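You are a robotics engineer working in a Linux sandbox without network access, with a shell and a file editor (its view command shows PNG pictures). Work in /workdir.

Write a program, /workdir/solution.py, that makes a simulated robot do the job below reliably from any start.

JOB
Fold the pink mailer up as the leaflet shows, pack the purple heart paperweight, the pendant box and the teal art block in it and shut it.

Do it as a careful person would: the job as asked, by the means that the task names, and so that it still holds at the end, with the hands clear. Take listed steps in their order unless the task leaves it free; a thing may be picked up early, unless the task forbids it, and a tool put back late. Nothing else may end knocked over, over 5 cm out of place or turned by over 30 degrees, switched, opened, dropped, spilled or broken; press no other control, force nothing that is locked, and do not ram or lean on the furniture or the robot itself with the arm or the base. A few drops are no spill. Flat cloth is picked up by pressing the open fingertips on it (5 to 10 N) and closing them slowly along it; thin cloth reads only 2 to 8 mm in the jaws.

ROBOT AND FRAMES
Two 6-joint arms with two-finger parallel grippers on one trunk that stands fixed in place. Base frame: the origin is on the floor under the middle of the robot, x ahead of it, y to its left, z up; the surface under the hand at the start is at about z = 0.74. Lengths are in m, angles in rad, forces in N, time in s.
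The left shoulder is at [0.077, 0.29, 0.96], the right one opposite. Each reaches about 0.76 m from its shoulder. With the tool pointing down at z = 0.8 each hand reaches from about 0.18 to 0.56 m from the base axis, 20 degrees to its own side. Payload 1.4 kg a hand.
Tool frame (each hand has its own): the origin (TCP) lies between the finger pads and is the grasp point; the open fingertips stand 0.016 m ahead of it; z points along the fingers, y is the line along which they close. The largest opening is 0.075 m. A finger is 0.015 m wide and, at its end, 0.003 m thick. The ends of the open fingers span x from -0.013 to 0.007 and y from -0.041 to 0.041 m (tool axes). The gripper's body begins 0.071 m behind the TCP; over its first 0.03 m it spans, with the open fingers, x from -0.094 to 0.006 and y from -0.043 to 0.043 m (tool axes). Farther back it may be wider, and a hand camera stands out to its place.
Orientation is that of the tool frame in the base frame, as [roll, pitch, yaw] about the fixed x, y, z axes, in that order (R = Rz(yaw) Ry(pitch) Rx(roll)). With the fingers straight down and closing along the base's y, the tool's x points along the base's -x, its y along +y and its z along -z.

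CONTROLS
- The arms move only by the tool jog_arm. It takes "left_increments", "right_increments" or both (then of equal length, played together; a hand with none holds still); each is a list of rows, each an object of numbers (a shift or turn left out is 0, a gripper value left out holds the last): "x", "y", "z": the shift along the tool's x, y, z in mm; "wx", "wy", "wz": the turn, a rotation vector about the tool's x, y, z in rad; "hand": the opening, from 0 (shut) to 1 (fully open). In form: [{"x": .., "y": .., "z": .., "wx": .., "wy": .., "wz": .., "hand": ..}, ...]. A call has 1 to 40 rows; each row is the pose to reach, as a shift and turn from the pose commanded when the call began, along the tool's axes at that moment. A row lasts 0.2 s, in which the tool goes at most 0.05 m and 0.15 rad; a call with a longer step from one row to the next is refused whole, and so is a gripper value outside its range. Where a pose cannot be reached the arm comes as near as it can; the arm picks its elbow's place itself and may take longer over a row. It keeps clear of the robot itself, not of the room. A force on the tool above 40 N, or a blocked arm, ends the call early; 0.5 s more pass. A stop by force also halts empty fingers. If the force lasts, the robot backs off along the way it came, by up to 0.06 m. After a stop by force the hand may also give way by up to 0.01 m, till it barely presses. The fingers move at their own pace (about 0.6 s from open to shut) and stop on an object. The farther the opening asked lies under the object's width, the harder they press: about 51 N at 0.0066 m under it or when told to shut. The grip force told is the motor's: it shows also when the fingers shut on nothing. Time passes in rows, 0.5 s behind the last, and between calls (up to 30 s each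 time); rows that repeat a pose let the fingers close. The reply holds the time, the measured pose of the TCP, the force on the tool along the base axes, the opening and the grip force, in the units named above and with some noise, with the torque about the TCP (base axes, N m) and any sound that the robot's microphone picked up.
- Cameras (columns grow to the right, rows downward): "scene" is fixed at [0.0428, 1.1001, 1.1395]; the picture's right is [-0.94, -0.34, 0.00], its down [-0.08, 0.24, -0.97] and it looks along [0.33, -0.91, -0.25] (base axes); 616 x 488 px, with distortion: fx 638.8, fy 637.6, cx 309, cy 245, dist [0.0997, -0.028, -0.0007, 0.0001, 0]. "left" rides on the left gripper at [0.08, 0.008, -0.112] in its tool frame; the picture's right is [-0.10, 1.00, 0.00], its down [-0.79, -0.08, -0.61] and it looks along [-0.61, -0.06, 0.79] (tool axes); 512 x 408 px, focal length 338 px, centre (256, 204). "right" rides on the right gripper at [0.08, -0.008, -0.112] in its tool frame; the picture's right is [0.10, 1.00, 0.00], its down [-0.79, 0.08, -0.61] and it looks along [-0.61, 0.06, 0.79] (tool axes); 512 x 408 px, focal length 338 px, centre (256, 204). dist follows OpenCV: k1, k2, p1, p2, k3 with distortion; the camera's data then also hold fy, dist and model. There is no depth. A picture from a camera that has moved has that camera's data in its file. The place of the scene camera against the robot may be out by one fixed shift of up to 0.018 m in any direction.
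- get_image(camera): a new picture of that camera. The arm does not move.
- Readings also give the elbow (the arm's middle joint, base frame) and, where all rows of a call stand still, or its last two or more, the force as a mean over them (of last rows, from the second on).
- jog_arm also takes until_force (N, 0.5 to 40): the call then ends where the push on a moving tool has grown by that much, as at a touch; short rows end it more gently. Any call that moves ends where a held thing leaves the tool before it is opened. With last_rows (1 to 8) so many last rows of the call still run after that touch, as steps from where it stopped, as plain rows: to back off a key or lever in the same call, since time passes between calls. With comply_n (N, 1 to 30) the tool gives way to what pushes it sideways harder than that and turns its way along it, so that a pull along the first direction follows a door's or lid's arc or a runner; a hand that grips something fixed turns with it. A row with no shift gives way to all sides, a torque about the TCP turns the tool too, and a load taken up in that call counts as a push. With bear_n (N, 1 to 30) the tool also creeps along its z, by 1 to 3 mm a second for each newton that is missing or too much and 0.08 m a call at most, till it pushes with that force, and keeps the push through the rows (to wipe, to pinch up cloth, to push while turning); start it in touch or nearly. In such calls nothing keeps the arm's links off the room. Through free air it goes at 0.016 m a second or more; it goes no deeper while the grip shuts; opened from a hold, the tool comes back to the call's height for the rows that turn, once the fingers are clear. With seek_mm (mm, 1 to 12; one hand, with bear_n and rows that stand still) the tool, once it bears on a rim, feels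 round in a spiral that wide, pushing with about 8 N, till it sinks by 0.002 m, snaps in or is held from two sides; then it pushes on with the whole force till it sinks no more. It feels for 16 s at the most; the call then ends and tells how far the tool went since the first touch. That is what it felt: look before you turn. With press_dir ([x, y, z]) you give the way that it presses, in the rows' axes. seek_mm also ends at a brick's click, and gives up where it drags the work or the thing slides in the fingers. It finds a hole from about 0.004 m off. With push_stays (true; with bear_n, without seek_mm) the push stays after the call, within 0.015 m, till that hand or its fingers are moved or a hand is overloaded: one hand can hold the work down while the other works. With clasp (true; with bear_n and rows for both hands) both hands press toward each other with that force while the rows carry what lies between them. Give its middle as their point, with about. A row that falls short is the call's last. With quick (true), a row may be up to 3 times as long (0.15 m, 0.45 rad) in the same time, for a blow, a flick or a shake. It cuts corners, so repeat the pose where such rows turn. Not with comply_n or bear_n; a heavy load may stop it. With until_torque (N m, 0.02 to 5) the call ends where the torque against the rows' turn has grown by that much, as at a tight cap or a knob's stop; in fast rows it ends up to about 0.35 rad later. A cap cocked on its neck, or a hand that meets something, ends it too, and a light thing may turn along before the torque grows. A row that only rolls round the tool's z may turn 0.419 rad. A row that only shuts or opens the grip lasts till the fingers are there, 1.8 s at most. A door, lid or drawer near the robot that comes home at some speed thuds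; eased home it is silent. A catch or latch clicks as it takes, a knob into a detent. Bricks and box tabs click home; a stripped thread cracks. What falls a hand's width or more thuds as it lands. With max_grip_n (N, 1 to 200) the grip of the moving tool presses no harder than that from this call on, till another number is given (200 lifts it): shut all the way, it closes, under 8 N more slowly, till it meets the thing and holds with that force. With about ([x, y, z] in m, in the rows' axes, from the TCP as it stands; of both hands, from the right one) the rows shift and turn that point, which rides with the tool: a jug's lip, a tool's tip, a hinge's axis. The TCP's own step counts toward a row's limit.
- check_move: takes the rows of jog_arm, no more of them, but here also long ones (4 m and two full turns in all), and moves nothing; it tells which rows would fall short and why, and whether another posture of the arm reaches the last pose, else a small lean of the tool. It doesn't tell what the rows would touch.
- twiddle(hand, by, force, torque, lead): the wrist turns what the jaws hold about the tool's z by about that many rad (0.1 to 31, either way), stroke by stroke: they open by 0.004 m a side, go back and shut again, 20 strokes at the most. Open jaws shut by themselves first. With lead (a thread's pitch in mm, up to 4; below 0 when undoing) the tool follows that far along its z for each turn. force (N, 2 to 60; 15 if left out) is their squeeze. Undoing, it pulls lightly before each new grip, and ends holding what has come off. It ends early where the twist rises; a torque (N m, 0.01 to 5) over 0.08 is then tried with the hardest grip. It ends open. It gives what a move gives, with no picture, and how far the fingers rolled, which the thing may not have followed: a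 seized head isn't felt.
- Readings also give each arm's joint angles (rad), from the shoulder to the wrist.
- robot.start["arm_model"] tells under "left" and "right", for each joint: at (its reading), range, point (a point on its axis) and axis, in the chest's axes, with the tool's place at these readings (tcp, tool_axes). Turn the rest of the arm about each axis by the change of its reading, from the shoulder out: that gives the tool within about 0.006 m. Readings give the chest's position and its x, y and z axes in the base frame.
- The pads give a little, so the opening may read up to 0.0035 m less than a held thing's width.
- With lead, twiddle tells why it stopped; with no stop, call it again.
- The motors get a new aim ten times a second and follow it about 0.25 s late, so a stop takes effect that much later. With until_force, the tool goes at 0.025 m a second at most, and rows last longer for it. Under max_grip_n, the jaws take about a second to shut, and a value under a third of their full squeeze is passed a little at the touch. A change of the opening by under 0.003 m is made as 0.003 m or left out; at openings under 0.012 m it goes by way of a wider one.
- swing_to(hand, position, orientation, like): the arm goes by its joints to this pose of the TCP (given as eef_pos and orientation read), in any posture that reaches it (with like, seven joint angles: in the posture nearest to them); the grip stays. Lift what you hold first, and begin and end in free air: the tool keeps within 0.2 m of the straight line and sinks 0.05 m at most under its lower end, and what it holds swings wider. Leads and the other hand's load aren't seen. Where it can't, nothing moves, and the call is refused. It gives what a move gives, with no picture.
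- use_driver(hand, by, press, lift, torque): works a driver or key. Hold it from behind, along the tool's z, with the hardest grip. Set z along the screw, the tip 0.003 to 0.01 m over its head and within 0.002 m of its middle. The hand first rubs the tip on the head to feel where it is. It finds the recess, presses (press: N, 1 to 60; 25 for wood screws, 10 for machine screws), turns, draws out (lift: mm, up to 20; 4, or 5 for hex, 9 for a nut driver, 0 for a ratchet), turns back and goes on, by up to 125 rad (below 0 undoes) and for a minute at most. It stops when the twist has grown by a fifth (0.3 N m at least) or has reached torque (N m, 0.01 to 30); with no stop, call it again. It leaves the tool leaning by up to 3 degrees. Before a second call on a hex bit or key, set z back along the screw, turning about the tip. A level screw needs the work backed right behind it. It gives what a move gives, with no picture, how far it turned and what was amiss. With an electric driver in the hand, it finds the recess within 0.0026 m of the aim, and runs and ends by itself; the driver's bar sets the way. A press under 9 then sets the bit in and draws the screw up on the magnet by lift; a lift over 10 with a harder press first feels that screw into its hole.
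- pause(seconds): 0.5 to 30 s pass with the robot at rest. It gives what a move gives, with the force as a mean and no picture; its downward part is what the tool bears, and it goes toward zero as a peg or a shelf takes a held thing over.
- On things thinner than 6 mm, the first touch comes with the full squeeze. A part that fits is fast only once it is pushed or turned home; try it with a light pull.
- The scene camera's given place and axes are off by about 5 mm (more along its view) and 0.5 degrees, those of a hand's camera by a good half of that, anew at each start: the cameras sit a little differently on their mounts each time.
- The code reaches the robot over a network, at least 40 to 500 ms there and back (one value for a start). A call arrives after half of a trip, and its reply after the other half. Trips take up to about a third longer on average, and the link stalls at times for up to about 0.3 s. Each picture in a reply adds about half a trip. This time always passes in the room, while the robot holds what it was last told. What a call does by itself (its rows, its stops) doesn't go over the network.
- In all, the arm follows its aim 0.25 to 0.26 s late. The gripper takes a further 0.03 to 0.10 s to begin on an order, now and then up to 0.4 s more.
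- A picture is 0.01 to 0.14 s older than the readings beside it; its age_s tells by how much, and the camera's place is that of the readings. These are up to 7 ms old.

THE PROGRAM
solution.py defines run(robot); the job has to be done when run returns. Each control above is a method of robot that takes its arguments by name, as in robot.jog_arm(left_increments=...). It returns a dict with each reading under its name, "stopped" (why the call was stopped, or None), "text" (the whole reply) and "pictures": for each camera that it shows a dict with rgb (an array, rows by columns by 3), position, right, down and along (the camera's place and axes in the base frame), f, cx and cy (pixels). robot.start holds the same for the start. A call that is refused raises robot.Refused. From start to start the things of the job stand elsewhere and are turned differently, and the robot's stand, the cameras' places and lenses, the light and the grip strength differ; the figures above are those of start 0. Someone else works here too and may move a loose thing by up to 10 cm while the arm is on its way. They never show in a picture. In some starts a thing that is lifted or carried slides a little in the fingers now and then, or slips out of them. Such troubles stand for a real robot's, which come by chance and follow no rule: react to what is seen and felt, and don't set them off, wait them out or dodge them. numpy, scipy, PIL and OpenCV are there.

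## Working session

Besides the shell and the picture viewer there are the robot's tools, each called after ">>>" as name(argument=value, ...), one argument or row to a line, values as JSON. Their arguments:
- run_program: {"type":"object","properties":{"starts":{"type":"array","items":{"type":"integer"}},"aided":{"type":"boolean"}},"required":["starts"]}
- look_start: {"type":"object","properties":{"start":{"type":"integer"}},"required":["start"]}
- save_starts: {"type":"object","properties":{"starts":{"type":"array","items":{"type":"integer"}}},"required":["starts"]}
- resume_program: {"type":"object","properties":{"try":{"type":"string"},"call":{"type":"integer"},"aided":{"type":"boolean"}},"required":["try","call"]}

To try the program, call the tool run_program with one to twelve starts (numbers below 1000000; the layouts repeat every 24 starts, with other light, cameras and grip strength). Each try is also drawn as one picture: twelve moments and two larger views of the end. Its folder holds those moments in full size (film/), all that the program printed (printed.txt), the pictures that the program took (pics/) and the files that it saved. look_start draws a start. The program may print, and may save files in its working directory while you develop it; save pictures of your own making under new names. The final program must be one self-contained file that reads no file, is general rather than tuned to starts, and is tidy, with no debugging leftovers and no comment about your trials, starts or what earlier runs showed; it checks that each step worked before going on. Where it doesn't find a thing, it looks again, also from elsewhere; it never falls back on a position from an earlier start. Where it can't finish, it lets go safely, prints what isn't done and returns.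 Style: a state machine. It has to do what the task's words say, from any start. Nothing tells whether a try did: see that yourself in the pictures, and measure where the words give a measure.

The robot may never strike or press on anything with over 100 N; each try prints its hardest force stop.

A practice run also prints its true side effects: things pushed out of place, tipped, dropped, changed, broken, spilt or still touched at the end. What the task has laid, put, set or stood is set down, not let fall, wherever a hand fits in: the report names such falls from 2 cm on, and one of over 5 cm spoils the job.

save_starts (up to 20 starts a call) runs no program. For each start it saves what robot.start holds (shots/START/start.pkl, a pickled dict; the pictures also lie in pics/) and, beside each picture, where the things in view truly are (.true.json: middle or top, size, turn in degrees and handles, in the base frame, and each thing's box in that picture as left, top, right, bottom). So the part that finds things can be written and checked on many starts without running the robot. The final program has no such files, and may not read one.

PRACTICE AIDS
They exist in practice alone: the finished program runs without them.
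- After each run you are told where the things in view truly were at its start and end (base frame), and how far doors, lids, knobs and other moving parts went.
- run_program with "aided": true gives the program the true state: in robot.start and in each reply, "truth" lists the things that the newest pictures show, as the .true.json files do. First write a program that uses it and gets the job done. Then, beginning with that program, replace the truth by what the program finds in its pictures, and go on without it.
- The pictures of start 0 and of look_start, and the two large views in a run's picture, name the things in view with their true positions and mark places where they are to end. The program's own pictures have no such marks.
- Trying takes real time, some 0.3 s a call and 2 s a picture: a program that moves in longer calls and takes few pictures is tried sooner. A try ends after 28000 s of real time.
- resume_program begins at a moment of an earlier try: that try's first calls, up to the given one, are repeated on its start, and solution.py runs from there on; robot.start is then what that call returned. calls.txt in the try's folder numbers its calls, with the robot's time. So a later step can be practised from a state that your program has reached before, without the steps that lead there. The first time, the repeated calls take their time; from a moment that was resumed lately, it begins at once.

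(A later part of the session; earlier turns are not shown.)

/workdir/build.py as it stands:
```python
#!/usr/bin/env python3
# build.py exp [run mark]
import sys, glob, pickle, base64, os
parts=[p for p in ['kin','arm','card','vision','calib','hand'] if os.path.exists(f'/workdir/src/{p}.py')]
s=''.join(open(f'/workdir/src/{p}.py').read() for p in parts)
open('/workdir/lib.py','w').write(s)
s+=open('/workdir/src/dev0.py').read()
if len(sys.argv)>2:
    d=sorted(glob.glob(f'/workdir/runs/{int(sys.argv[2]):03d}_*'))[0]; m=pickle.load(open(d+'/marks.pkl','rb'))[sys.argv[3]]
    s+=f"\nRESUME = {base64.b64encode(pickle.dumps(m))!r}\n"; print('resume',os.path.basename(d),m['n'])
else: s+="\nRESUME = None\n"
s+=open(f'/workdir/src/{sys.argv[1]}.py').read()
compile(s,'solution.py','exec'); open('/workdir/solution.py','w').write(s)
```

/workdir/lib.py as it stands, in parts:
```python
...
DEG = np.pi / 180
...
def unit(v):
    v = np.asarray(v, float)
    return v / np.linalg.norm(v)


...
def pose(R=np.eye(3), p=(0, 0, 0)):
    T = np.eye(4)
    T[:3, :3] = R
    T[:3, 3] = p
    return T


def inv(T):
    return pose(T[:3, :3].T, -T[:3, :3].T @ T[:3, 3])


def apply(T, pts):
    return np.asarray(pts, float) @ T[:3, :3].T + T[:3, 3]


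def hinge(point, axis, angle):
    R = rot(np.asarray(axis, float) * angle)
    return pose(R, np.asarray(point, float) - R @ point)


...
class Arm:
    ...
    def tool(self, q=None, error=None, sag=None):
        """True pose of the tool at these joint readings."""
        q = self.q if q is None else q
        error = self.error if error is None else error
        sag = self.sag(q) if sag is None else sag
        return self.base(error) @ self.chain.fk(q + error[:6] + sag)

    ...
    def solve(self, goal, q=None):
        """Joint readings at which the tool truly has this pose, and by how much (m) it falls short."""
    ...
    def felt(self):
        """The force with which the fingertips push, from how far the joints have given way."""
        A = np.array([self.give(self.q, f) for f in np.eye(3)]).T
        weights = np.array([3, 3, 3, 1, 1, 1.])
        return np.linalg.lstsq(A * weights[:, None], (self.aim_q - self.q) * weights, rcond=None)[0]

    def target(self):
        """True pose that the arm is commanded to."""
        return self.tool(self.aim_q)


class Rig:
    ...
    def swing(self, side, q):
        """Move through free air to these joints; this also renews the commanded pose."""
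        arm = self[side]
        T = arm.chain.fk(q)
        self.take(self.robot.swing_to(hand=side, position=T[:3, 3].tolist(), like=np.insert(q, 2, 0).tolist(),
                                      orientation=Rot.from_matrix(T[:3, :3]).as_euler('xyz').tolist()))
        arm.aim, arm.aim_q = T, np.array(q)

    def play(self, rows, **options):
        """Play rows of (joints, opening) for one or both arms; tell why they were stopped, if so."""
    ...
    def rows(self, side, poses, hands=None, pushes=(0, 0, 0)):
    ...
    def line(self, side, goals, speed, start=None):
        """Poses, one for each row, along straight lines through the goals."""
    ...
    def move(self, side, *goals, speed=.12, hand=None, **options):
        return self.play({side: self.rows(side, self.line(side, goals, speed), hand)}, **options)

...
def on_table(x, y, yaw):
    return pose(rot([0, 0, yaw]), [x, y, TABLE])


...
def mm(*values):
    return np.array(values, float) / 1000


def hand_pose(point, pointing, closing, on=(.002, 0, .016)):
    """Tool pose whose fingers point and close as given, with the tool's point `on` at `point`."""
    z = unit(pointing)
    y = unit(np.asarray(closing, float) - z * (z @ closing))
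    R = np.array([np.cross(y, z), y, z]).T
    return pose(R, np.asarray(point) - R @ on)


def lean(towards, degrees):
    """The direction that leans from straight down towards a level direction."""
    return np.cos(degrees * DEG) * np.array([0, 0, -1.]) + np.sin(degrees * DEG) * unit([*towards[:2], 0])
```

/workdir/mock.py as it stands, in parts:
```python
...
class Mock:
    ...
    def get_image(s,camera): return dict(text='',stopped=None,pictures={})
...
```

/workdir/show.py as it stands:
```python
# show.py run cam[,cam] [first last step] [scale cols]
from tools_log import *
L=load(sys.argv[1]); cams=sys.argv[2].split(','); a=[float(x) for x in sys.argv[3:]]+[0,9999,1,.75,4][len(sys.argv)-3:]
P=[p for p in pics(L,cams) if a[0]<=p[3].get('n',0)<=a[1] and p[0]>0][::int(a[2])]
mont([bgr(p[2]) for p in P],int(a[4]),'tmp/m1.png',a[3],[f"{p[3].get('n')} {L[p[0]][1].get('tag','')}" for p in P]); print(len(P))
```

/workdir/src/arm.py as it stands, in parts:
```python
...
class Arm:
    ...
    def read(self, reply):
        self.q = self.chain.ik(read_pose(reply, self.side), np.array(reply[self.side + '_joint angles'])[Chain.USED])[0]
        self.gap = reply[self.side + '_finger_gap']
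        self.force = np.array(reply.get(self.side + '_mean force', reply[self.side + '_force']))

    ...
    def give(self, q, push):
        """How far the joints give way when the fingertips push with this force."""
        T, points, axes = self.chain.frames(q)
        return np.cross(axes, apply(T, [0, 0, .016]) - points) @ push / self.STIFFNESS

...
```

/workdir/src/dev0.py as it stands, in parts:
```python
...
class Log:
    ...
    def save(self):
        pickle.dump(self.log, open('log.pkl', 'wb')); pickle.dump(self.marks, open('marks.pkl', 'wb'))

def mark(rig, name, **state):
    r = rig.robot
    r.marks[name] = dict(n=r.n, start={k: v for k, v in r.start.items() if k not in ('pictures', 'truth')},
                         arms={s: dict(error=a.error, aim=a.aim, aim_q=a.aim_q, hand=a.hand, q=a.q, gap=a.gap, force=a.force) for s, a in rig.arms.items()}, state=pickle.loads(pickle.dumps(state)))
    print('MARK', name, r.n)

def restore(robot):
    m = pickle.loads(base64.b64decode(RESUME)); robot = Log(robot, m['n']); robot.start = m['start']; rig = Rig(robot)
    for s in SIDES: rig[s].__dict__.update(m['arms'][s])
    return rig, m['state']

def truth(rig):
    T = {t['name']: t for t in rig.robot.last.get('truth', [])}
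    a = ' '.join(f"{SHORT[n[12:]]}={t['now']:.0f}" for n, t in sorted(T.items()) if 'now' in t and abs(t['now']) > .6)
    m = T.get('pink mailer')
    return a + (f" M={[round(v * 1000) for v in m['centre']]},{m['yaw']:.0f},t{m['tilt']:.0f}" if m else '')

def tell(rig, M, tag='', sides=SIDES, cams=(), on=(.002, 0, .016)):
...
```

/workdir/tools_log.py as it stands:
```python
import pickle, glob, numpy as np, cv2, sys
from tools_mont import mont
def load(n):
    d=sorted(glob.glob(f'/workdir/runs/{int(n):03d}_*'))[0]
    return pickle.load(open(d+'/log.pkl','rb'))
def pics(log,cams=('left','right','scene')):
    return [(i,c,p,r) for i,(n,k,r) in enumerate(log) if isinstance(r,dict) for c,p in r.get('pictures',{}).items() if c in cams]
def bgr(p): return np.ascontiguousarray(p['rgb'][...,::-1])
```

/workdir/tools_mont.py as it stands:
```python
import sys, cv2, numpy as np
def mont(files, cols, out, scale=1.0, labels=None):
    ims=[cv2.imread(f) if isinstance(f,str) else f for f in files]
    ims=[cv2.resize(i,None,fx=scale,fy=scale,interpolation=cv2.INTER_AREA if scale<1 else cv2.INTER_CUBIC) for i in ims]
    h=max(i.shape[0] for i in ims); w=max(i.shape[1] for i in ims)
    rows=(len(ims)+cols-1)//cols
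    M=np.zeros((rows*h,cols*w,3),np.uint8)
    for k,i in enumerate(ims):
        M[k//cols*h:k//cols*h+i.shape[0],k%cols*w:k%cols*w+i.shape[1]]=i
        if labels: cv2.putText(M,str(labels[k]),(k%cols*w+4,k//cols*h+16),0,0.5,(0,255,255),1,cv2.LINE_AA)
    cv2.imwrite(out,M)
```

```bash
cd /workdir && cat > src/e5.py <<'E'
UP = np.array([0, 0, 1.])
def now(rig, name):
    return {t['name']: t for t in rig.robot.last['truth']}.get('pink mailer ' + name, {'now': 99})['now']
def pry_test(rig, M, side, edge, inward, r, tilt, edge_on=0, P=6, Fp=.4, down=2, gap=.02, roll=0):
    inward = unit(inward)
    on = (.0035, gap / 2, .016)
    G = lambda p: M @ hand_pose(p, lean(inward, tilt), -inward, on=on) @ hinge(on, [0, 1, 0], roll * DEG)
    z0 = .003 * np.sin(tilt * DEG)
    if edge_on:
        gap = 0; on = (.005, 0, .016); z0 = 0
        G = lambda p: M @ hand_pose(p, lean(inward, tilt), np.cross(inward, UP), on=on)
    e = np.array([edge[0], edge[1], z0])
    rig.move(side, pose(p=[0, 0, .03]) @ rig[side].target())
    rig.swing(side, rig[side].solve(G(e - .012 * inward + .05 * UP), rig[side].chain.at)[0])
    rig.move(side, G(e - .012 * inward + .006 * UP), hand=gap / .075)
    R = M[:3, :3]
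    poses = [G(e - .012 * inward + z * UP) for z in (.003, .001, 0)] + [G(e - d * inward) for d in (.008, .004, 0, 0, 0, 0)]
    pushes = [R @ (-down * UP)] * 6 + [R @ (-down * UP + P * k * inward) for k in (.5, 1, 1)]
    rig.play({side: rig.rows(side, poses, pushes=pushes)}); rig.robot.get_image(camera=side)
    s = f'tilt {tilt} edge_on {edge_on} roll {roll} at {apply(inv(M) @ rig[side].tool(), on)[::2] * 1e3}:'
    for a0, P in ((5, 6), (10, 6), (13, 6), (13, 4), (13, 3), (13, 2), (13, 1.3), (13, .7), (13, .2)):
        a = a0 * DEG
        t, n = inward * np.cos(a) - UP * np.sin(a), inward * np.sin(a) + UP * np.cos(a)
        rig.play({side: rig.rows(side, [G(e + r * inward - r * t)], pushes=R @ (P * t + Fp * a0 / 13 * n))})
        ang = now(rig, 'left front ear'); s += f' {P}/{(R.T @ rig[side].felt()) @ t:.1f}:{ang:.0f}'
        if ang < 2.5 and a0 > 5: break
    T = rig[side].tool(); rig.move(side, pose(p=R @ (-.03 * inward + .005 * UP)) @ T); print(s, 'rest', now(rig, 'left front ear'))

def run(robot):
    rig, st = restore(robot); place = st['place']
    M = on_table(*place); R = M[:3, :3]
    try:
        for tilt in (0, 10, 25, 35, 42, 49):
            pry_test(rig, M, 'left', mm(-131, -76), [1, 0, 0], .046, tilt)
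        pry_test(rig, M, 'left', mm(-131, -76), [1, 0, 0], .046, 25, roll=15)
        pry_test(rig, M, 'left', mm(-131, -76), [1, 0, 0], .046, 25, roll=-20)
        G = lambda y, z: M @ hand_pose(mm(-120, y, z), lean([1, 0], 5), [-1, 0, 0])
        rig.move('left', G(-20, 30), G(-20, 10), hand=0)
        for N, z in ((0, 10), (4, 3), (8, 3)):
            for ys in (np.linspace(-20, 30, 10), np.linspace(30, -20, 10)):
                rig.play({'left': rig.rows('left', [G(y, z) for y in ys], pushes=[0, 0, -N])}); tell(rig, M, f'N{N}', ['left'])
    finally:
        rig.robot.save()
E
./py build.py e5 13 hold; ./py mock.py 2>&1 | tail -14 | cut -c1-100
```

```text
resume 013_start4 41
tilt 0 edge_on 0 roll 0 at [-109.8    0.1]: 6/-0.0:99 6/-0.0:99 6/-0.0:99 4/0.0:99 3/0.0:99 2/0.0:99
tilt 10 edge_on 0 roll 0 at [-112.7    3.2]: 6/-0.0:99 6/-0.0:99 6/-0.0:99 4/0.0:99 3/0.0:99 2/0.0:9
tilt 25 edge_on 0 roll 0 at [-117.8    6. ]: 6/-0.0:99 6/-0.0:99 6/-0.0:99 4/0.0:99 3/0.0:99 2/0.0:9
tilt 35 edge_on 0 roll 0 at [-121.3    6.7]: 6/0.0:99 6/-0.0:99 6/-0.0:99 4/0.0:99 3/0.0:99 2/0.0:99
tilt 42 edge_on 0 roll 0 at [-123.5    6.5]: 6/0.0:99 6/-0.0:99 6/-0.0:99 4/0.0:99 3/0.0:99 2/0.0:99
tilt 49 edge_on 0 roll 0 at [-125.4    6. ]: 6/0.0:99 6/-0.0:99 6/-0.0:99 4/0.0:99 3/0.0:99 2/0.0:99
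tilt 25 edge_on 0 roll 15 at [-117.4    3.9]: 6/-0.0:99 6/-0.0:99 6/-0.0:99 4/0.0:99 3/0.0:99 2/0.0:
tilt 25 edge_on 0 roll -20 at [-117.3    7.3]: 6/0.0:99 6/0.0:99 6/0.0:99 4/0.0:99 3/0.0:99 2/0.0:99
163 N0  l:[-120.   30.   10.] d[-0. -0. -0.] P[-0.  0.  0.] g0.0 
164 N0  l:[-120.  -20.   10.] d[-0. -0. -0.] P[-0.  0.  0.] g0.0 
165 N4  l:[-121.7   29.8   -0.9] d[-0. -0. -0.] P[-0.  0.  0.] g0.0 
166 N4  l:[-121.7  -20.1   -0.2] d[-0. -0. -0.] P[-0.  0.  0.] g0.0 
167 N8  l:[-123.4   29.5   -4.8] d[-0. -0. -0.] P[-0.  0.  0.] g0.0 
168 N8  l:[-123.5  -20.2   -3.5] d[-0. -0. -0.] P[-0.  0.  0.] g0.0 
```

>>> resume_program(
  try="013_start4",
  call=41,
  aided=true,
)

```text
start 4: the program ran to its end; ended at 157 s after 78 calls; force stops 3, the hardest at 41 N; side effects: mailer left side is still touched; picture: runs/017_start4/film.png
truly, at the start (base frame, m): pink mailer middle [0.383, -0.062, 0.741], turned -97.0 degrees; purple heart paperweight middle [0.485, 0.204, 0.748], turned 97.0 degrees; pink mailer inside top [0.387, -0.062, 0.743], turned -97.0 degrees; pendant box middle [0.628, 0.203, 0.748], turned -27.0 degrees; teal art block middle [0.348, -0.322, 0.748], turned -87.0 degrees; pink mailer right wall top middle [0.364, -0.21, 0.741], turned to -0.0 degrees (shut 90.0, open 0.0); pink mailer right inner wall middle [0.36, -0.241, 0.741], turned to -0.0 degrees (shut 90.0, open 0.0); pink mailer right outer wall middle [0.368, -0.178, 0.741], turned to -0.0 degrees (shut 90.0, open 0.0); gold paste cup middle [0.31, 0.49, 0.768], turned -40.0 degrees; pink mailer right back ear middle [0.448, -0.178, 0.741], turned to 0.0 degrees (shut 90.0, open 0.0); pink mailer right front ear middle [0.291, -0.158, 0.741], turned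 to -0.0 degrees (shut 90.0, open 0.0); small riser cup middle [0.31, 0.575, 0.76], turned -90.0 degrees; small riser cup middle [0.393, 0.49, 0.76], turned -20.0 degrees; pink mailer right lid wing middle [0.529, -0.179, 0.741], turned to 0.0 degrees (shut 90.0, open 0.0); pink mailer back wall middle [0.463, -0.072, 0.741], turned to -0.0 degrees (shut 90.0, open 0.0); silver paste cup middle [0.393, 0.575, 0.768], turned 10.0 degrees
truly, at the end (base frame, m): pink mailer middle [0.396, -0.071, 0.741], turned -98.0 degrees; purple heart paperweight middle [0.485, 0.204, 0.748], turned 97.0 degrees; pink mailer inside top [0.4, -0.071, 0.743], turned -98.0 degrees; pendant box middle [0.628, 0.203, 0.748], turned -27.0 degrees; teal art block middle [0.348, -0.322, 0.748], turned -87.0 degrees; pink mailer left outer wall middle [0.412, 0.046, 0.741], turned to -0.0 degrees (shut 90.0, open 0.0); pink mailer left wall top middle [0.417, 0.078, 0.741], turned to 0.4 degrees (shut 90.0, open 0.0); pink mailer left inner wall middle [0.421, 0.109, 0.742], turned to 0.0 degrees (shut 90.0, open 0.0); pink mailer left front ear middle [0.333, 0.047, 0.742], turned to 0.0 degrees (shut 90.0, open 0.0); pink mailer front wall middle [0.317, -0.06, 0.742], turned to 0.1 degrees (shut 90.0, open 0.0); pink mailer left back ear middle [0.489, 0.025, 0.742], turned to 0.0 degrees (shut 90.0, open 0.0); pink mailer right outer wall middle [0.38, -0.187, 0.742], turned to 0.0 degrees (shut 90.0, open 0.0); pink mailer back wall middle [0.476, -0.082, 0.742], turned to 0.0 degrees (shut 90.0, open 0.0); pink mailer right front ear middle [0.303, -0.166, 0.742], turned to 0.0 degrees (shut 90.0, open 0.0); pink mailer right back ear middle [0.46, -0.188, 0.742], turned to 0.1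 degrees (shut 90.0, open 0.0); pink mailer right wall top middle [0.375, -0.219, 0.742], turned to -0.0 degrees (shut 90.0, open 0.0)
truly, parts that move: pink mailer right wall top turns from 90 (shut) to 0 (open) degrees: -0 at the start, -0 to -0 on the way, -0 at the end; pink mailer right inner wall turns from 90 (shut) to 0 (open) degrees: -0 at the start, -0 to -0 on the way, -0 at the end; pink mailer right outer wall turns from 90 (shut) to 0 (open) degrees: -0 at the start, -0 to -0 on the way, 0 at the end; pink mailer right back ear turns from 90 (shut) to 0 (open) degrees: 0 at the start, 0 to 0.1 on the way, 0.1 at the end; pink mailer right front ear turns from 90 (shut) to 0 (open) degrees: -0 at the start, -0 to -0 on the way, 0 at the end; pink mailer right lid wing turns from 90 (shut) to 0 (open) degrees: 0 at the start, 0 to 0 on the way, 0 at the end; pink mailer back wall turns from 90 (shut) to 0 (open) degrees: -0 at the start, -0 to -0 on the way, 0 at the end; pink mailer left inner wall turns from 90 (shut) to 0 (open) degrees: -0 at the start, -0 to -0 on the way, 0 at the end
tilt 0 edge_on 0 roll 0 at [-128.2    3. ]: 6/1.5:-0 6/0.0:0 rest 0.0
tilt 10 edge_on 0 roll 0 at [-129.8    1.3]: 6/5.5:3 6/4.8:6 6/4.4:9 4/3.5:10 3/3.1:11 2/2.3:11 1.3/0.1:-0 rest 0.0
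tilt 25 edge_on 0 roll 0 at [-130.7    1.9]: 6/4.4:2 6/3.5:6 6/3.5:9 4/-0.6:0 rest 0.1
tilt 35 edge_on 0 roll 0 at [-130.8    2. ]: 6/5.0:2 6/1.5:1 rest 0.8
   STOP 84 stopped in row 8 (left hand): the force on the tool passed its limit at 40 N (the readings are from after the stop); the commanded pose is now the measured one
tilt 42 edge_on 0 roll 0 at [-139.6    1.9]: 6/-2.0:0 6/-3.4:0 rest 0.1
   STOP 92 stopped in row 8 (left hand): the force on the tool passed its limit at 40 N (the readings are from after the stop); the commanded pose is now the measured one
tilt 49 edge_on 0 roll 0 at [-136.9    2. ]: 6/-2.2:0 6/-3.8:0 rest 0.1
tilt 25 edge_on 0 roll 15 at [-124.1    4.5]: 6/0.5:0 6/-0.6:0 rest 0.0
   STOP 108 stopped in row 8 (left hand): the force on the tool passed its limit at 41 N (the readings are from after the stop); the commanded pose is now the measured one
tilt 25 edge_on 0 roll -20 at [-144.8    2.2]: 6/-1.8:0 6/-8.0:0 rest 0.0
114 N0  l:[-116.4   29.6   10. ] d[ 3.6 -0.4  0. ] P[-1.4  0.2  1.8] g0.0  M=[381, -66, 741],-94,t0
115 N0  l:[-118.5  -21.8    8.3] d[ 1.5 -1.8 -1.7] P[-1.   0.6  2.4] g0.0  M=[381, -66, 741],-94,t0
116 N4  l:[-119.7   16.6    2.6] d[  2.  -13.1   3.3] P[-0.9  3.  -2.5] g0.0  M=[403, -71, 741],-98,t0
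117 N4  l:[-114.5   -2.7    2.5] d[ 7.2 17.3  2.8] P[-1.1 -3.2 -2.8] g0.0  M=[391, -71, 741],-97,t0
118 N8  l:[-119.2    9.2    2.3] d[  4.2 -20.3   6.9] P[-1.3  4.4 -5.1] g0.0  M=[396, -71, 741],-98,t0
119 N8  l:[-115.6    2.9    1.6] d[ 7.9 23.1  5.3] P[-0.6 -4.4 -4.8] g0.0  M=[396, -71, 741],-98,t0
```

```bash
cd /workdir
./py - <<'E'
import re
s=open('/workdir/src/arm.py').read()
s=s.replace("return np.cross(axes, apply(T, [0, 0, .016]) - points) @ push / self.STIFFNESS","return np.cross(axes, apply(T, [0, 0, .016]) - points) @ push * (1 / self.STIFFNESS + self.SAG)")
open('/workdir/src/arm.py','w').write(s)
E
cat > src/e5.py <<'E'
UP = np.array([0, 0, 1.])
def now(rig, name):
    return {t['name']: t for t in rig.robot.last['truth']}.get('pink mailer ' + name, {'now': 99})['now']
def tip(rig, M, side, on):
    a = rig[side]; return apply(inv(M) @ a.tool(a.q + (a.q - a.aim_q) * a.SAG * a.STIFFNESS), on)
def pry_test(rig, M, side, edge, inward, r, tilt, P=7, Fp=.6, down=3, gap=.045):
    inward = unit(inward)
    on = (.0035, gap / 2, .016)
    G = lambda p: M @ hand_pose(p, lean(inward, tilt), -inward, on=on)
    e = np.array([edge[0], edge[1], .003 * np.sin(tilt * DEG)])
    rig.move(side, G(e - .004 * inward + .03 * UP), G(e - .004 * inward + .006 * UP), hand=gap / .075)
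    R = M[:3, :3]
    rig.play({side: rig.rows(side, [G(e - .004 * inward + z * UP) for z in (.003, 0, 0)], pushes=[[0, 0, 0], [0, 0, 0], [0, 0, -6]])})
    p0 = tip(rig, M, side, on); e[2] = p0[2]
    rig.play({side: rig.rows(side, [G(e - d * inward) for d in (.004, .002, 0, 0, 0)], pushes=[R @ (-down * UP + P * k * inward) for k in (0, .3, .6, 1, 1)])})
    rig.robot.get_image(camera=side)
    s = f'tilt {tilt} down {down} at {p0[::2] * 1e3} {tip(rig, M, side, on)[::2] * 1e3}:'
    for a0, P in ((5, P), (10, P), (13, P), (13, 4), (13, 3), (13, 2), (13, 1.3), (13, .7), (13, .2)):
        a = a0 * DEG
        t, n = inward * np.cos(a) - UP * np.sin(a), inward * np.sin(a) + UP * np.cos(a)
        rig.play({side: rig.rows(side, [G(e + r * inward - r * t)], pushes=R @ (P * t + Fp * a0 / 13 * n))})
        ang = now(rig, 'left front ear'); s += f' {P}:{ang:.0f}({np.arcsin((tip(rig, M, side, on) - e)[2] / r) / DEG:.0f})'
        if ang < 2.5 and a0 > 5: break
    T = rig[side].tool(); rig.move(side, pose(p=R @ (-.02 * inward + .005 * UP)) @ T); print(s, 'rest', now(rig, 'left front ear'))

def run(robot):
    rig, st = restore(robot); place = st['place']
    M = on_table(*place); R = M[:3, :3]
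    try:
        rig.swing('left', rig['left'].solve(M @ hand_pose(mm(-150, -76, 60), lean([1, 0], 10), [-1, 0, 0]), rig['left'].chain.at)[0])
        for tilt, down in ((6, 3), (6, 5), (10, 3), (15, 3), (15, 5), (22, 3), (30, 3), (38, 2)):
            pry_test(rig, M, 'left', mm(-131, -76), [1, 0, 0], .046, tilt, down=down)
    finally:
        rig.robot.save()
E
./py build.py e5 13 hold; ./py mock.py 2>&1 | tail -4 | cut -c1-100
```

```text
resume 013_start4 41
tilt 15 down 5 at [-141.3   -4.2] [-111.    -2.6]: 7:99(13) 7:99(17) 7:99(20) 4:99(17) 3:99(16) 2:99
tilt 22 down 3 at [-142.9   -4.9] [-112.4   -0.2]: 7:99(15) 7:99(19) 7:99(22) 4:99(18) 3:99(17) 2:99
tilt 30 down 3 at [-144.2   -6. ] [-116.4   -0.8]: 7:99(16) 7:99(21) 7:99(23) 4:99(19) 3:99(18) 2:99
tilt 38 down 2 at [-145.    -7.4] [-118.6   -0.8]: 7:99(17) 7:99(21) 7:99(24) 4:99(20) 3:99(18) 2:99
```

>>> resume_program(
  try="013_start4",
  call=41,
  aided=true,
)

```text
start 4: the program ran to its end; ended at 141 s after 79 calls; force stops 0; side effects: mailer is still touched; picture: runs/018_start4/film.png
truly, at the start (base frame, m): pink mailer middle [0.383, -0.062, 0.741], turned -97.0 degrees; purple heart paperweight middle [0.485, 0.204, 0.748], turned 97.0 degrees; pink mailer inside top [0.387, -0.062, 0.743], turned -97.0 degrees; pendant box middle [0.628, 0.203, 0.748], turned -27.0 degrees; teal art block middle [0.348, -0.322, 0.748], turned -87.0 degrees; pink mailer right wall top middle [0.364, -0.21, 0.741], turned to -0.0 degrees (shut 90.0, open 0.0); pink mailer right inner wall middle [0.36, -0.241, 0.741], turned to -0.0 degrees (shut 90.0, open 0.0); pink mailer right outer wall middle [0.368, -0.178, 0.741], turned to -0.0 degrees (shut 90.0, open 0.0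); gold paste cup middle [0.31, 0.49, 0.768], turned -40.0 degrees; pink mailer right back ear middle [0.448, -0.178, 0.741], turned to 0.0 degrees (shut 90.0, open 0.0); pink mailer right front ear middle [0.291, -0.158, 0.741], turned to -0.0 degrees (shut 90.0, open 0.0); small riser cup middle [0.31, 0.575, 0.76], turned -90.0 degrees; small riser cup middle [0.393, 0.49, 0.76], turned -20.0 degrees; pink mailer right lid wing middle [0.529, -0.179, 0.741], turned to 0.0 degrees (shut 90.0, open 0.0); pink mailer back wall middle [0.463, -0.072, 0.741], turned to -0.0 degrees (shut 90.0, open 0.0); silver paste cup middle [0.393, 0.575, 0.768], turned 10.0 degrees
truly, at the end (base frame, m): pink mailer middle [0.383, -0.061, 0.741], turned -97.0 degrees; purple heart paperweight middle [0.485, 0.204, 0.748], turned 97.0 degrees; pink mailer inside top [0.387, -0.062, 0.743], turned -97.0 degrees; pendant box middle [0.628, 0.203, 0.748], turned -27.0 degrees; teal art block middle [0.348, -0.322, 0.748], turned -87.0 degrees; pink mailer left front ear middle [0.317, 0.055, 0.742], turned to 0.5 degrees (shut 90.0, open 0.0); pink mailer back wall middle [0.463, -0.071, 0.741], turned to 0.0 degrees (shut 90.0, open 0.0); pink mailer right outer wall middle [0.368, -0.178, 0.742], turned to 0.0 degrees (shut 90.0, open 0.0); pink mailer left outer wall middle [0.397, 0.055, 0.741], turned to 0.0 degrees (shut 90.0, open 0.0); pink mailer left wall top middle [0.401, 0.087, 0.742], turned to -0.0 degrees (shut 90.0, open 0.0); pink mailer front wall middle [0.303, -0.052, 0.741], turned to 0.0 degrees (shut 90.0, open 0.0); pink mailer left inner wall middle [0.405, 0.119, 0.742], turned to -0.0 degrees (shut 90.0, open 0.0); pink mailer right back ear middle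 [0.448, -0.178, 0.742], turned to 0.0 degrees (shut 90.0, open 0.0); pink mailer right front ear middle [0.291, -0.158, 0.742], turned to 0.0 degrees (shut 90.0, open 0.0); pink mailer right wall top middle [0.364, -0.21, 0.742], turned to -0.0 degrees (shut 90.0, open 0.0); pink mailer right inner wall middle [0.36, -0.241, 0.742], turned to -0.0 degrees (shut 90.0, open 0.0)
truly, parts that move: pink mailer right wall top turns from 90 (shut) to 0 (open) degrees: -0 at the start, -0 to -0 on the way, -0 at the end; pink mailer right inner wall turns from 90 (shut) to 0 (open) degrees: -0 at the start, -0 to -0 on the way, -0 at the end; pink mailer right outer wall turns from 90 (shut) to 0 (open) degrees: -0 at the start, -0 to -0 on the way, 0 at the end; pink mailer right back ear turns from 90 (shut) to 0 (open) degrees: 0 at the start, 0 to 0 on the way, 0 at the end; pink mailer right front ear turns from 90 (shut) to 0 (open) degrees: -0 at the start, -0 to -0 on the way, 0 at the end; pink mailer right lid wing turns from 90 (shut) to 0 (open) degrees: 0 at the start, 0 to 0 on the way, 0 at the end; pink mailer back wall turns from 90 (shut) to 0 (open) degrees: -0 at the start, -0 to -0 on the way, 0 at the end; pink mailer left inner wall turns from 90 (shut) to 0 (open) degrees: -0 at the start, -0 to -0 on the way, -0 at the end
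tilt 6 down 3 at [-136.5    0.4] [-132.4    1.2]: 7:4(5) 7:7(9) 7:10(11) 4:12(13) 3:11(13) 2:11(12) 1.3:-0(13) rest -0.0
tilt 6 down 5 at [-135.8    0.8] [-132.6    1. ]: 7:3(4) 7:7(8) 7:10(11) 4:12(13) 3:12(13) 2:-0(14) rest -0.0
tilt 10 down 3 at [-136.9    0.8] [-132.3    1.2]: 7:2(3) 7:7(8) 7:11(11) 4:11(12) 3:11(13) 2:12(13) 1.3:-0(13) rest -0.0
tilt 15 down 3 at [-137.4    1. ] [-132.4    1.3]: 7:3(4) 7:7(8) 7:10(11) 4:11(12) 3:-0(13) rest -0.0
tilt 15 down 5 at [-136.8    1.1] [-132.     1.4]: 7:3(3) 7:8(9) 7:10(11) 4:12(13) 3:-0(14) rest -0.0
tilt 22 down 3 at [-136.5    1.3] [-132.1    1.2]: 7:2(2) 7:7(7) 7:9(10) 4:-0(15) rest -0.0
tilt 30 down 3 at [-135.9    1.2] [-131.9    1.4]: 7:2(4) 7:1(17) rest 0.8
tilt 38 down 2 at [-136.7    1.6] [-132.     1.5]: 7:3(4) 7:0(17) rest 0.5
```

```bash
cd /workdir && cat > src/e5.py <<'E'
UP = np.array([0, 0, 1.])
def now(rig, name):
    return {t['name']: t for t in rig.robot.last['truth']}.get('pink mailer ' + name, {'now': 99})['now']
def tip(rig, M, side, on):
    a = rig[side]; return apply(inv(M) @ a.tool(a.q + (a.q - a.aim_q) * a.SAG * a.STIFFNESS), on)
def pry_test(rig, M, side, edge, inward, r, tilt, P=7, Fp=1.3, down=3, gap=.045, top=40, n=5, s=1):
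    inward = unit(inward)
    on = (.0035, s * gap / 2, .016)
    G = lambda p: M @ hand_pose(p, lean(inward, tilt), -s * inward, on=on)
    e = np.array([edge[0], edge[1], .002 * np.sin(tilt * DEG)])
    rig.move(side, pose(p=[0, 0, .04]) @ rig[side].target())
    rig.swing(side, rig[side].solve(G(e - .004 * inward + .05 * UP), rig[side].chain.at)[0])
    rig.move(side, G(e - .004 * inward + .006 * UP), hand=gap / .075)
    R = M[:3, :3]
    rig.play({side: rig.rows(side, [G(e - .004 * inward + z * UP) for z in (.003, 0, 0)], pushes=[[0, 0, 0], [0, 0, 0], [0, 0, -6]])})
    p0 = tip(rig, M, side, on); e[2] = p0[2]
    rig.play({side: rig.rows(side, [G(e - d * inward) for d in (.004, .002, 0, 0, 0)], pushes=[R @ (-down * UP + P * k * inward) for k in (0, .3, .6, 1, 1)])})
    rig.robot.get_image(camera=side)
    s = f'{edge * 1e3} tilt {tilt} P {P} n {n} at {p0 * 1e3} {tip(rig, M, side, on) * 1e3}:'
    poses, pushes = [], []
    for a in np.linspace(0, top * DEG, n + 1)[1:]:
        t, nn = inward * np.cos(a) - UP * np.sin(a), inward * np.sin(a) + UP * np.cos(a)
        poses.append(G(e + r * inward - r * t)); pushes.append(R @ (P * t + Fp * min(1, a / .6) * nn))
    rig.play({side: rig.rows(side, poses, pushes=pushes)}); print(s, tip(rig, M, side, on) * 1e3, truth(rig)); rig.robot.get_image(camera=side)
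    T = rig[side].tool(); rig.move(side, pose(p=R @ (-.025 * inward + .005 * UP)) @ T); print('    rest', truth(rig))

def run(robot):
    rig, st = restore(robot); place = st['place']
    M = on_table(*place); R = M[:3, :3]
    try:
        pry_test(rig, M, 'left', mm(-131, -76), [1, 0, 0], .046, 6, n=4)
        pry_test(rig, M, 'left', mm(-131, 76), [1, 0, 0], .046, 6, n=20)
        pry_test(rig, M, 'left', mm(-210.5, -28), [1, 0, 0], .061, 6, n=5, top=50)
        pry_test(rig, M, 'left', mm(-55, -110), [0, 1, 0], .058, 6, n=4, P=10, Fp=3, s=-1)
        mark(rig, 'pried', place=place)
    finally:
        rig.robot.save()
E
./py build.py e5 13 hold; ./py mock.py 2>&1 | tail -8 | cut -c1-150
```

```text
resume 013_start4 41
    ~~~~~~~~^^^^^^^^^^^^^^^^^^^^^^^^^^^^^^^^^^^^^^^^^^^^^^^^^^^^^^^^
  File "/workdir/solution.py", line 634, in pry_test
    poses.append(G(e + r * inward - r * t)); pushes.append(R @ (P * t + Fp * min(1, a / .6) * nn))
                 ~^^^^^^^^^^^^^^^^^^^^^^^^
  File "/workdir/solution.py", line 620, in <lambda>
    G = lambda p: M @ hand_pose(p, lean(inward, tilt), -s * inward, on=on)
                                                       ^^
TypeError: bad operand type for unary -: 'str'
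```

```bash
cd /workdir && sed -i "s/    s = f'{edge/    txt = f'{edge/; s/print(s, tip/print(txt, tip/" src/e5.py; ./py build.py e5 13 hold; ./py mock.py 2>&1 | tail -8 | cut -c1-150
```

```text
resume 013_start4 41
    rest 
[-131.   76.] tilt 6 P 7 n 20 at [-138.2   75.6   -7.6] [-104.8   79.6   -8.9]: [-97.4  79.2  19.3] 
    rest 
[-210.5  -28. ] tilt 6 P 7 n 5 at [-217.   -27.7   -4.4] [-186.5  -23.3   -4.7]: [-170.6  -23.8   40. ] 
    rest 
[ -55. -110.] tilt 6 P 10 n 4 at [ -54.9 -119.5   -4.9] [-44.  -69.4  -0.2]: [-45.  -58.5  35.1] 
    rest 
MARK pried 77
```

>>> resume_program(
  try="013_start4",
  call=41,
  aided=true,
)

```text
start 4: the program ran to its end; ended at 98 s after 36 calls; force stops 0; side effects: mailer is still touched; picture: runs/019_start4/film.png
truly, at the start (base frame, m): pink mailer middle [0.383, -0.062, 0.741], turned -97.0 degrees; purple heart paperweight middle [0.485, 0.204, 0.748], turned 97.0 degrees; pink mailer inside top [0.387, -0.062, 0.743], turned -97.0 degrees; pendant box middle [0.628, 0.203, 0.748], turned -27.0 degrees; teal art block middle [0.348, -0.322, 0.748], turned -87.0 degrees; pink mailer right wall top middle [0.364, -0.21, 0.741], turned to -0.0 degrees (shut 90.0, open 0.0); pink mailer right inner wall middle [0.36, -0.241, 0.741], turned to -0.0 degrees (shut 90.0, open 0.0); pink mailer right outer wall middle [0.368, -0.178, 0.741], turned to -0.0 degrees (shut 90.0, open 0.0); gold paste cup middle [0.31, 0.49, 0.768], turned -40.0 degrees; pink mailer right back ear middle [0.448, -0.178, 0.741], turned to 0.0 degrees (shut 90.0, open 0.0); pink mailer right front ear middle [0.291, -0.158, 0.741], turned to -0.0 degrees (shut 90.0, open 0.0); small riser cup middle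 [0.31, 0.575, 0.76], turned -90.0 degrees; small riser cup middle [0.393, 0.49, 0.76], turned -20.0 degrees; pink mailer right lid wing middle [0.529, -0.179, 0.741], turned to 0.0 degrees (shut 90.0, open 0.0); pink mailer back wall middle [0.463, -0.072, 0.741], turned to -0.0 degrees (shut 90.0, open 0.0); silver paste cup middle [0.393, 0.575, 0.768], turned 10.0 degrees
truly, at the end (base frame, m): pink mailer middle [0.388, -0.061, 0.741], turned -100.0 degrees; purple heart paperweight middle [0.485, 0.204, 0.748], turned 97.0 degrees; pink mailer inside top [0.392, -0.062, 0.743], turned -100.0 degrees; pendant box middle [0.628, 0.203, 0.748], turned -27.0 degrees; teal art block middle [0.348, -0.322, 0.748], turned -87.0 degrees; pink mailer front wall middle [0.309, -0.048, 0.742], turned to 0.1 degrees (shut 90.0, open 0.0); pink mailer back wall middle [0.467, -0.075, 0.742], turned to 0.0 degrees (shut 90.0, open 0.0); pink mailer right outer wall middle [0.368, -0.177, 0.742], turned to 0.7 degrees (shut 90.0, open 0.0); pink mailer left front ear middle [0.328, 0.057, 0.746], turned to 12.3 degrees (shut 90.0, open 0.0); pink mailer right back ear middle [0.447, -0.181, 0.742], turned to 0.0 degrees (shut 90.0, open 0.0); pink mailer right front ear middle [0.292, -0.154, 0.742], turned to 0.0 degrees (shut 90.0, open 0.0); pink mailer right wall top middle [0.362, -0.209, 0.742], turned to -0.0 degrees (shut 90.0, open 0.0); pink mailer left outer wall middle [0.407, 0.054, 0.742], turned to 0.2 degrees (shut 90.0, open 0.0); pink mailer left wall top middle [0.413, 0.086, 0.742], turned to 2.6 degrees (shut 90.0, open 0.0); pink mailer right inner wall middle [0.357, -0.24, 0.743], turned to -0.0 degrees (shut 90.0, open 0.0); pink mailer lid middle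 [0.545, -0.088, 0.742], turned to -0.0 degrees (shut 90.0, open 0.0)
truly, parts that move: pink mailer right wall top turns from 90 (shut) to 0 (open) degrees: -0 at the start, -0 to -0 on the way, -0 at the end; pink mailer right inner wall turns from 90 (shut) to 0 (open) degrees: -0 at the start, -0 to -0 on the way, -0 at the end; pink mailer right outer wall turns from 90 (shut) to 0 (open) degrees: -0 at the start, -0 to 0.9 on the way, 0.7 at the end; pink mailer right back ear turns from 90 (shut) to 0 (open) degrees: 0 at the start, 0 to 0 on the way, 0 at the end; pink mailer right front ear turns from 90 (shut) to 0 (open) degrees: -0 at the start, -0 to -0 on the way, 0 at the end; pink mailer right lid wing turns from 90 (shut) to 0 (open) degrees: 0 at the start, 0 to 0 on the way, 0 at the end; pink mailer back wall turns from 90 (shut) to 0 (open) degrees: -0 at the start, -0 to -0 on the way, 0 at the end; pink mailer left inner wall turns from 90 (shut) to 0 (open) degrees: -0 at the start, -0 to 2.1 on the way, 2.1 at the end
[-131.  -76.] tilt 6 P 7 n 4 at [-136.4  -75.7    0.9] [-132.3  -75.6    1.2]: [-124.7  -75.5   27.8] feL=34 M=[383, -62, 741],-97,t0
    rest feL=12 M=[383, -62, 741],-97,t0
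[-131.   76.] tilt 6 P 7 n 20 at [-136.7   76.1   -0.4] [-132.    74.2    0.8]: [-124.3   74.    27.2] beL=34 M=[383, -62, 741],-97,t0
    rest beL=13 M=[383, -62, 741],-97,t0
[-210.5  -28. ] tilt 6 P 7 n 5 at [-215.7  -28.6    0.7] [-210.   -29.3    1.1]: [-175.7  -27.4   43.6] beL=13 feL=12 iL=2 tL=2 M=[383, -61, 741],-97,t0
    rest beL=13 feL=12 iL=2 tL=2 M=[383, -61, 741],-97,t0
[ -55. -110.] tilt 6 P 10 n 4 at [ -54.2 -115.6    1. ] [ -59.2 -106.6    2.4]: [-44.9 -59.   39.8] beL=13 feL=12 tL=3 oR=1 M=[388, -61, 741],-100,t0
    rest feL=12 tL=3 oR=1 M=[388, -61, 741],-100,t0
MARK pried 77
```

```bash
cd /workdir && cat runs/011_start4/printed.txt | cut -c1-150; ./py show.py 19 left 0 9999 1 0.75 4
```

```text
62 under  l:[-129.4  -78.5    0.3] d[-1.3 -0.5  0.2] P[ 2.7  0.  -2. ] g20.3 feL=9 M=[383, -60, 741],-97,t0
65 under  l:[-122.5  -78.4   11.7] d[-1.7 -0.5 -2.8] P[-0.9  0.2  2.1] g20.5 feL=26 M=[383, -60, 741],-97,t0
68 a55  l:[-109.5  -78.4   29.5] d[-2.6 -0.5 -3.2] P[0.9 0.1 1. ] g20.5 feL=55 M=[383, -60, 741],-97,t0
69 rest  l:[-123.2  -78.8    9.6] d[-1.1 -0.7 -0.5] P[ 1.5  0.1 -0.7] g20.3 feL=27 M=[383, -60, 741],-97,t0
72 a85  l:[-90.9 -79.8  36.9] d[-2.4 -1.7 -2.6] P[1.6 0.4 0.2] g20.5 feL=87 M=[383, -60, 741],-97,t0
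73 rest  l:[-113.9  -77.2   27.6] d[-1.1  0.9  0.1] P[ 2.9 -0.3 -2.1] g20.3 feL=51 M=[383, -60, 741],-97,t0
76 a110  l:[-74.  -79.7  36.8] d[-1.9 -1.7 -0.5] P[ 3.1  0.3 -1.8] g20.5 feL=112 M=[383, -60, 741],-97,t0
77 rest  l:[-99.8 -77.   35.5] d[-0.4  1.  -1.3] P[-0.5 -0.3  1.1] g20.3 feL=76 M=[383, -60, 741],-97,t0
MARK ear 77
80 a135  l:[-60.6 -79.7  28.7] d[-2.3 -1.6  0.2] P[ 5.1  0.2 -3.7] g20.3 feL=135 M=[383, -60, 741],-97,t0
81 rest  l:[-83.6 -77.4  37.9] d[-0.5  0.7 -1.6] P[-0.9 -0.1  1.4] g20.3 feL=101 M=[383, -60, 741],-97,t0
84 a160  l:[-50.3 -79.   15.3] d[-1.  -1.   0.8] P[ 2.7  0.1 -2.3] g20.3 feL=161 M=[383, -60, 741],-97,t0
85 rest  l:[-67.  -77.4  33.6] d[ 0.2  0.6 -1.5] P[-2.2 -0.   2.1] g20.3 feL=126 M=[383, -60, 741],-97,t0
87 wait  feL=125 M=[383, -60, 741],-97,t0
8
```

View /workdir/tmp/m1.png

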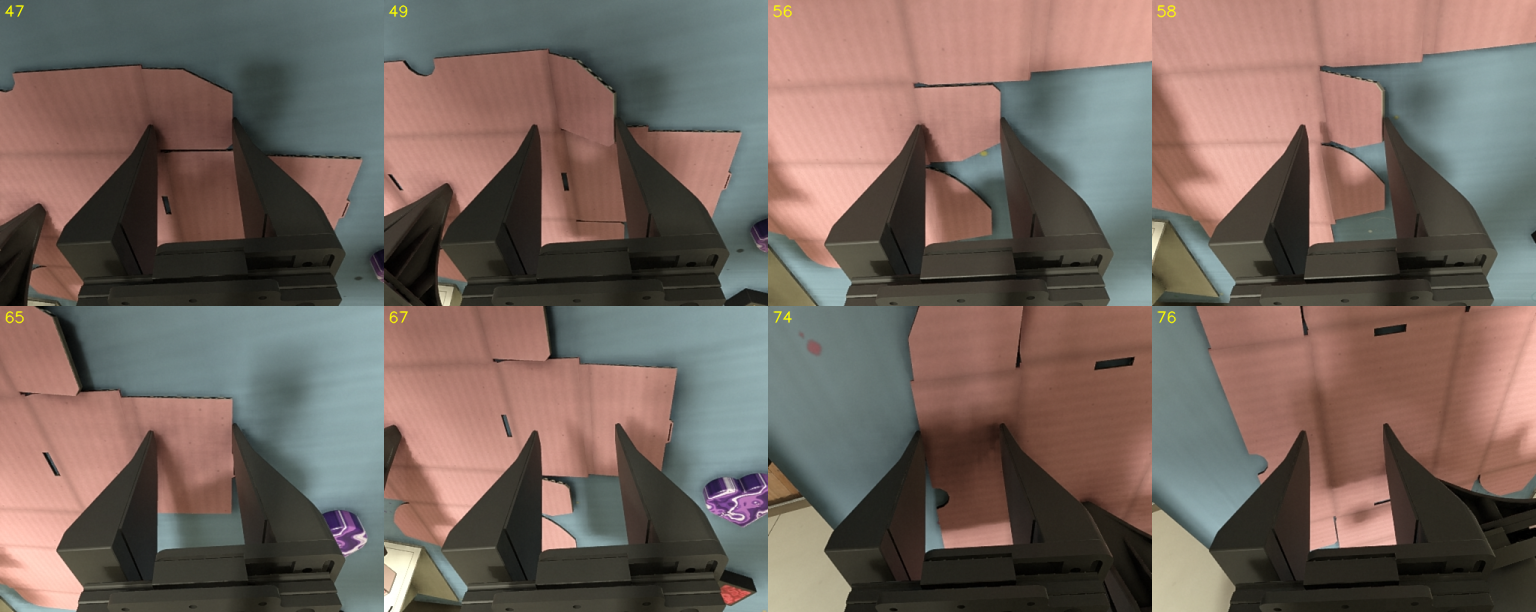

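```bash
cd /workdir
cat > tmp/tab.py <<'E'
import json,glob,numpy as np,cv2,pickle
from lib import *
ims=[]
xs,ys=np.arange(.95,0.0,-1/280),np.arange(.62,-.62,-1/280)
Y,X=np.meshgrid(ys,xs); P=np.stack([X,Y,0*X+.74],-1)
for k in range(24):
    s=pickle.load(open(f'shots/{k}/start.pkl','rb')); im=np.zeros(X.shape+(3,),'u1')
    for c in ('scene','left','right'):
        p=s['pictures'][c]; R=np.array([p['right'],p['down'],p['along']]); Q=(P-p['position'])@R.T
        u=(Q[...,0]/Q[...,2]*p['f']+p['cx']).astype('f4'); v=(Q[...,1]/Q[...,2]*p['f']+p['cy']).astype('f4')
        w=cv2.remap(np.ascontiguousarray(p['rgb'][...,::-1]),u,v,cv2.INTER_LINEAR); ok=(Q[...,2]>.05)&(w.max(2)>(0 if c=='scene' else 70))
        if c!='scene': ok&=v<p['rgb'].shape[0]*.7
        im[ok]=w[ok]
    px=lambda x,y:(int((.62-y)*280),int((.95-x)*280))
    for x in (.2,.3,.7): cv2.line(im,px(x,1),px(x,-1),(0,255,255))
    cv2.line(im,px(0,0),px(1,0),(0,255,255))
    ims.append(im)
from tools_mont import mont
mont(ims,5,'tmp/m1.png',1,list(range(24)))
E
./py tmp/tab.py
```

```text
(no output)
```

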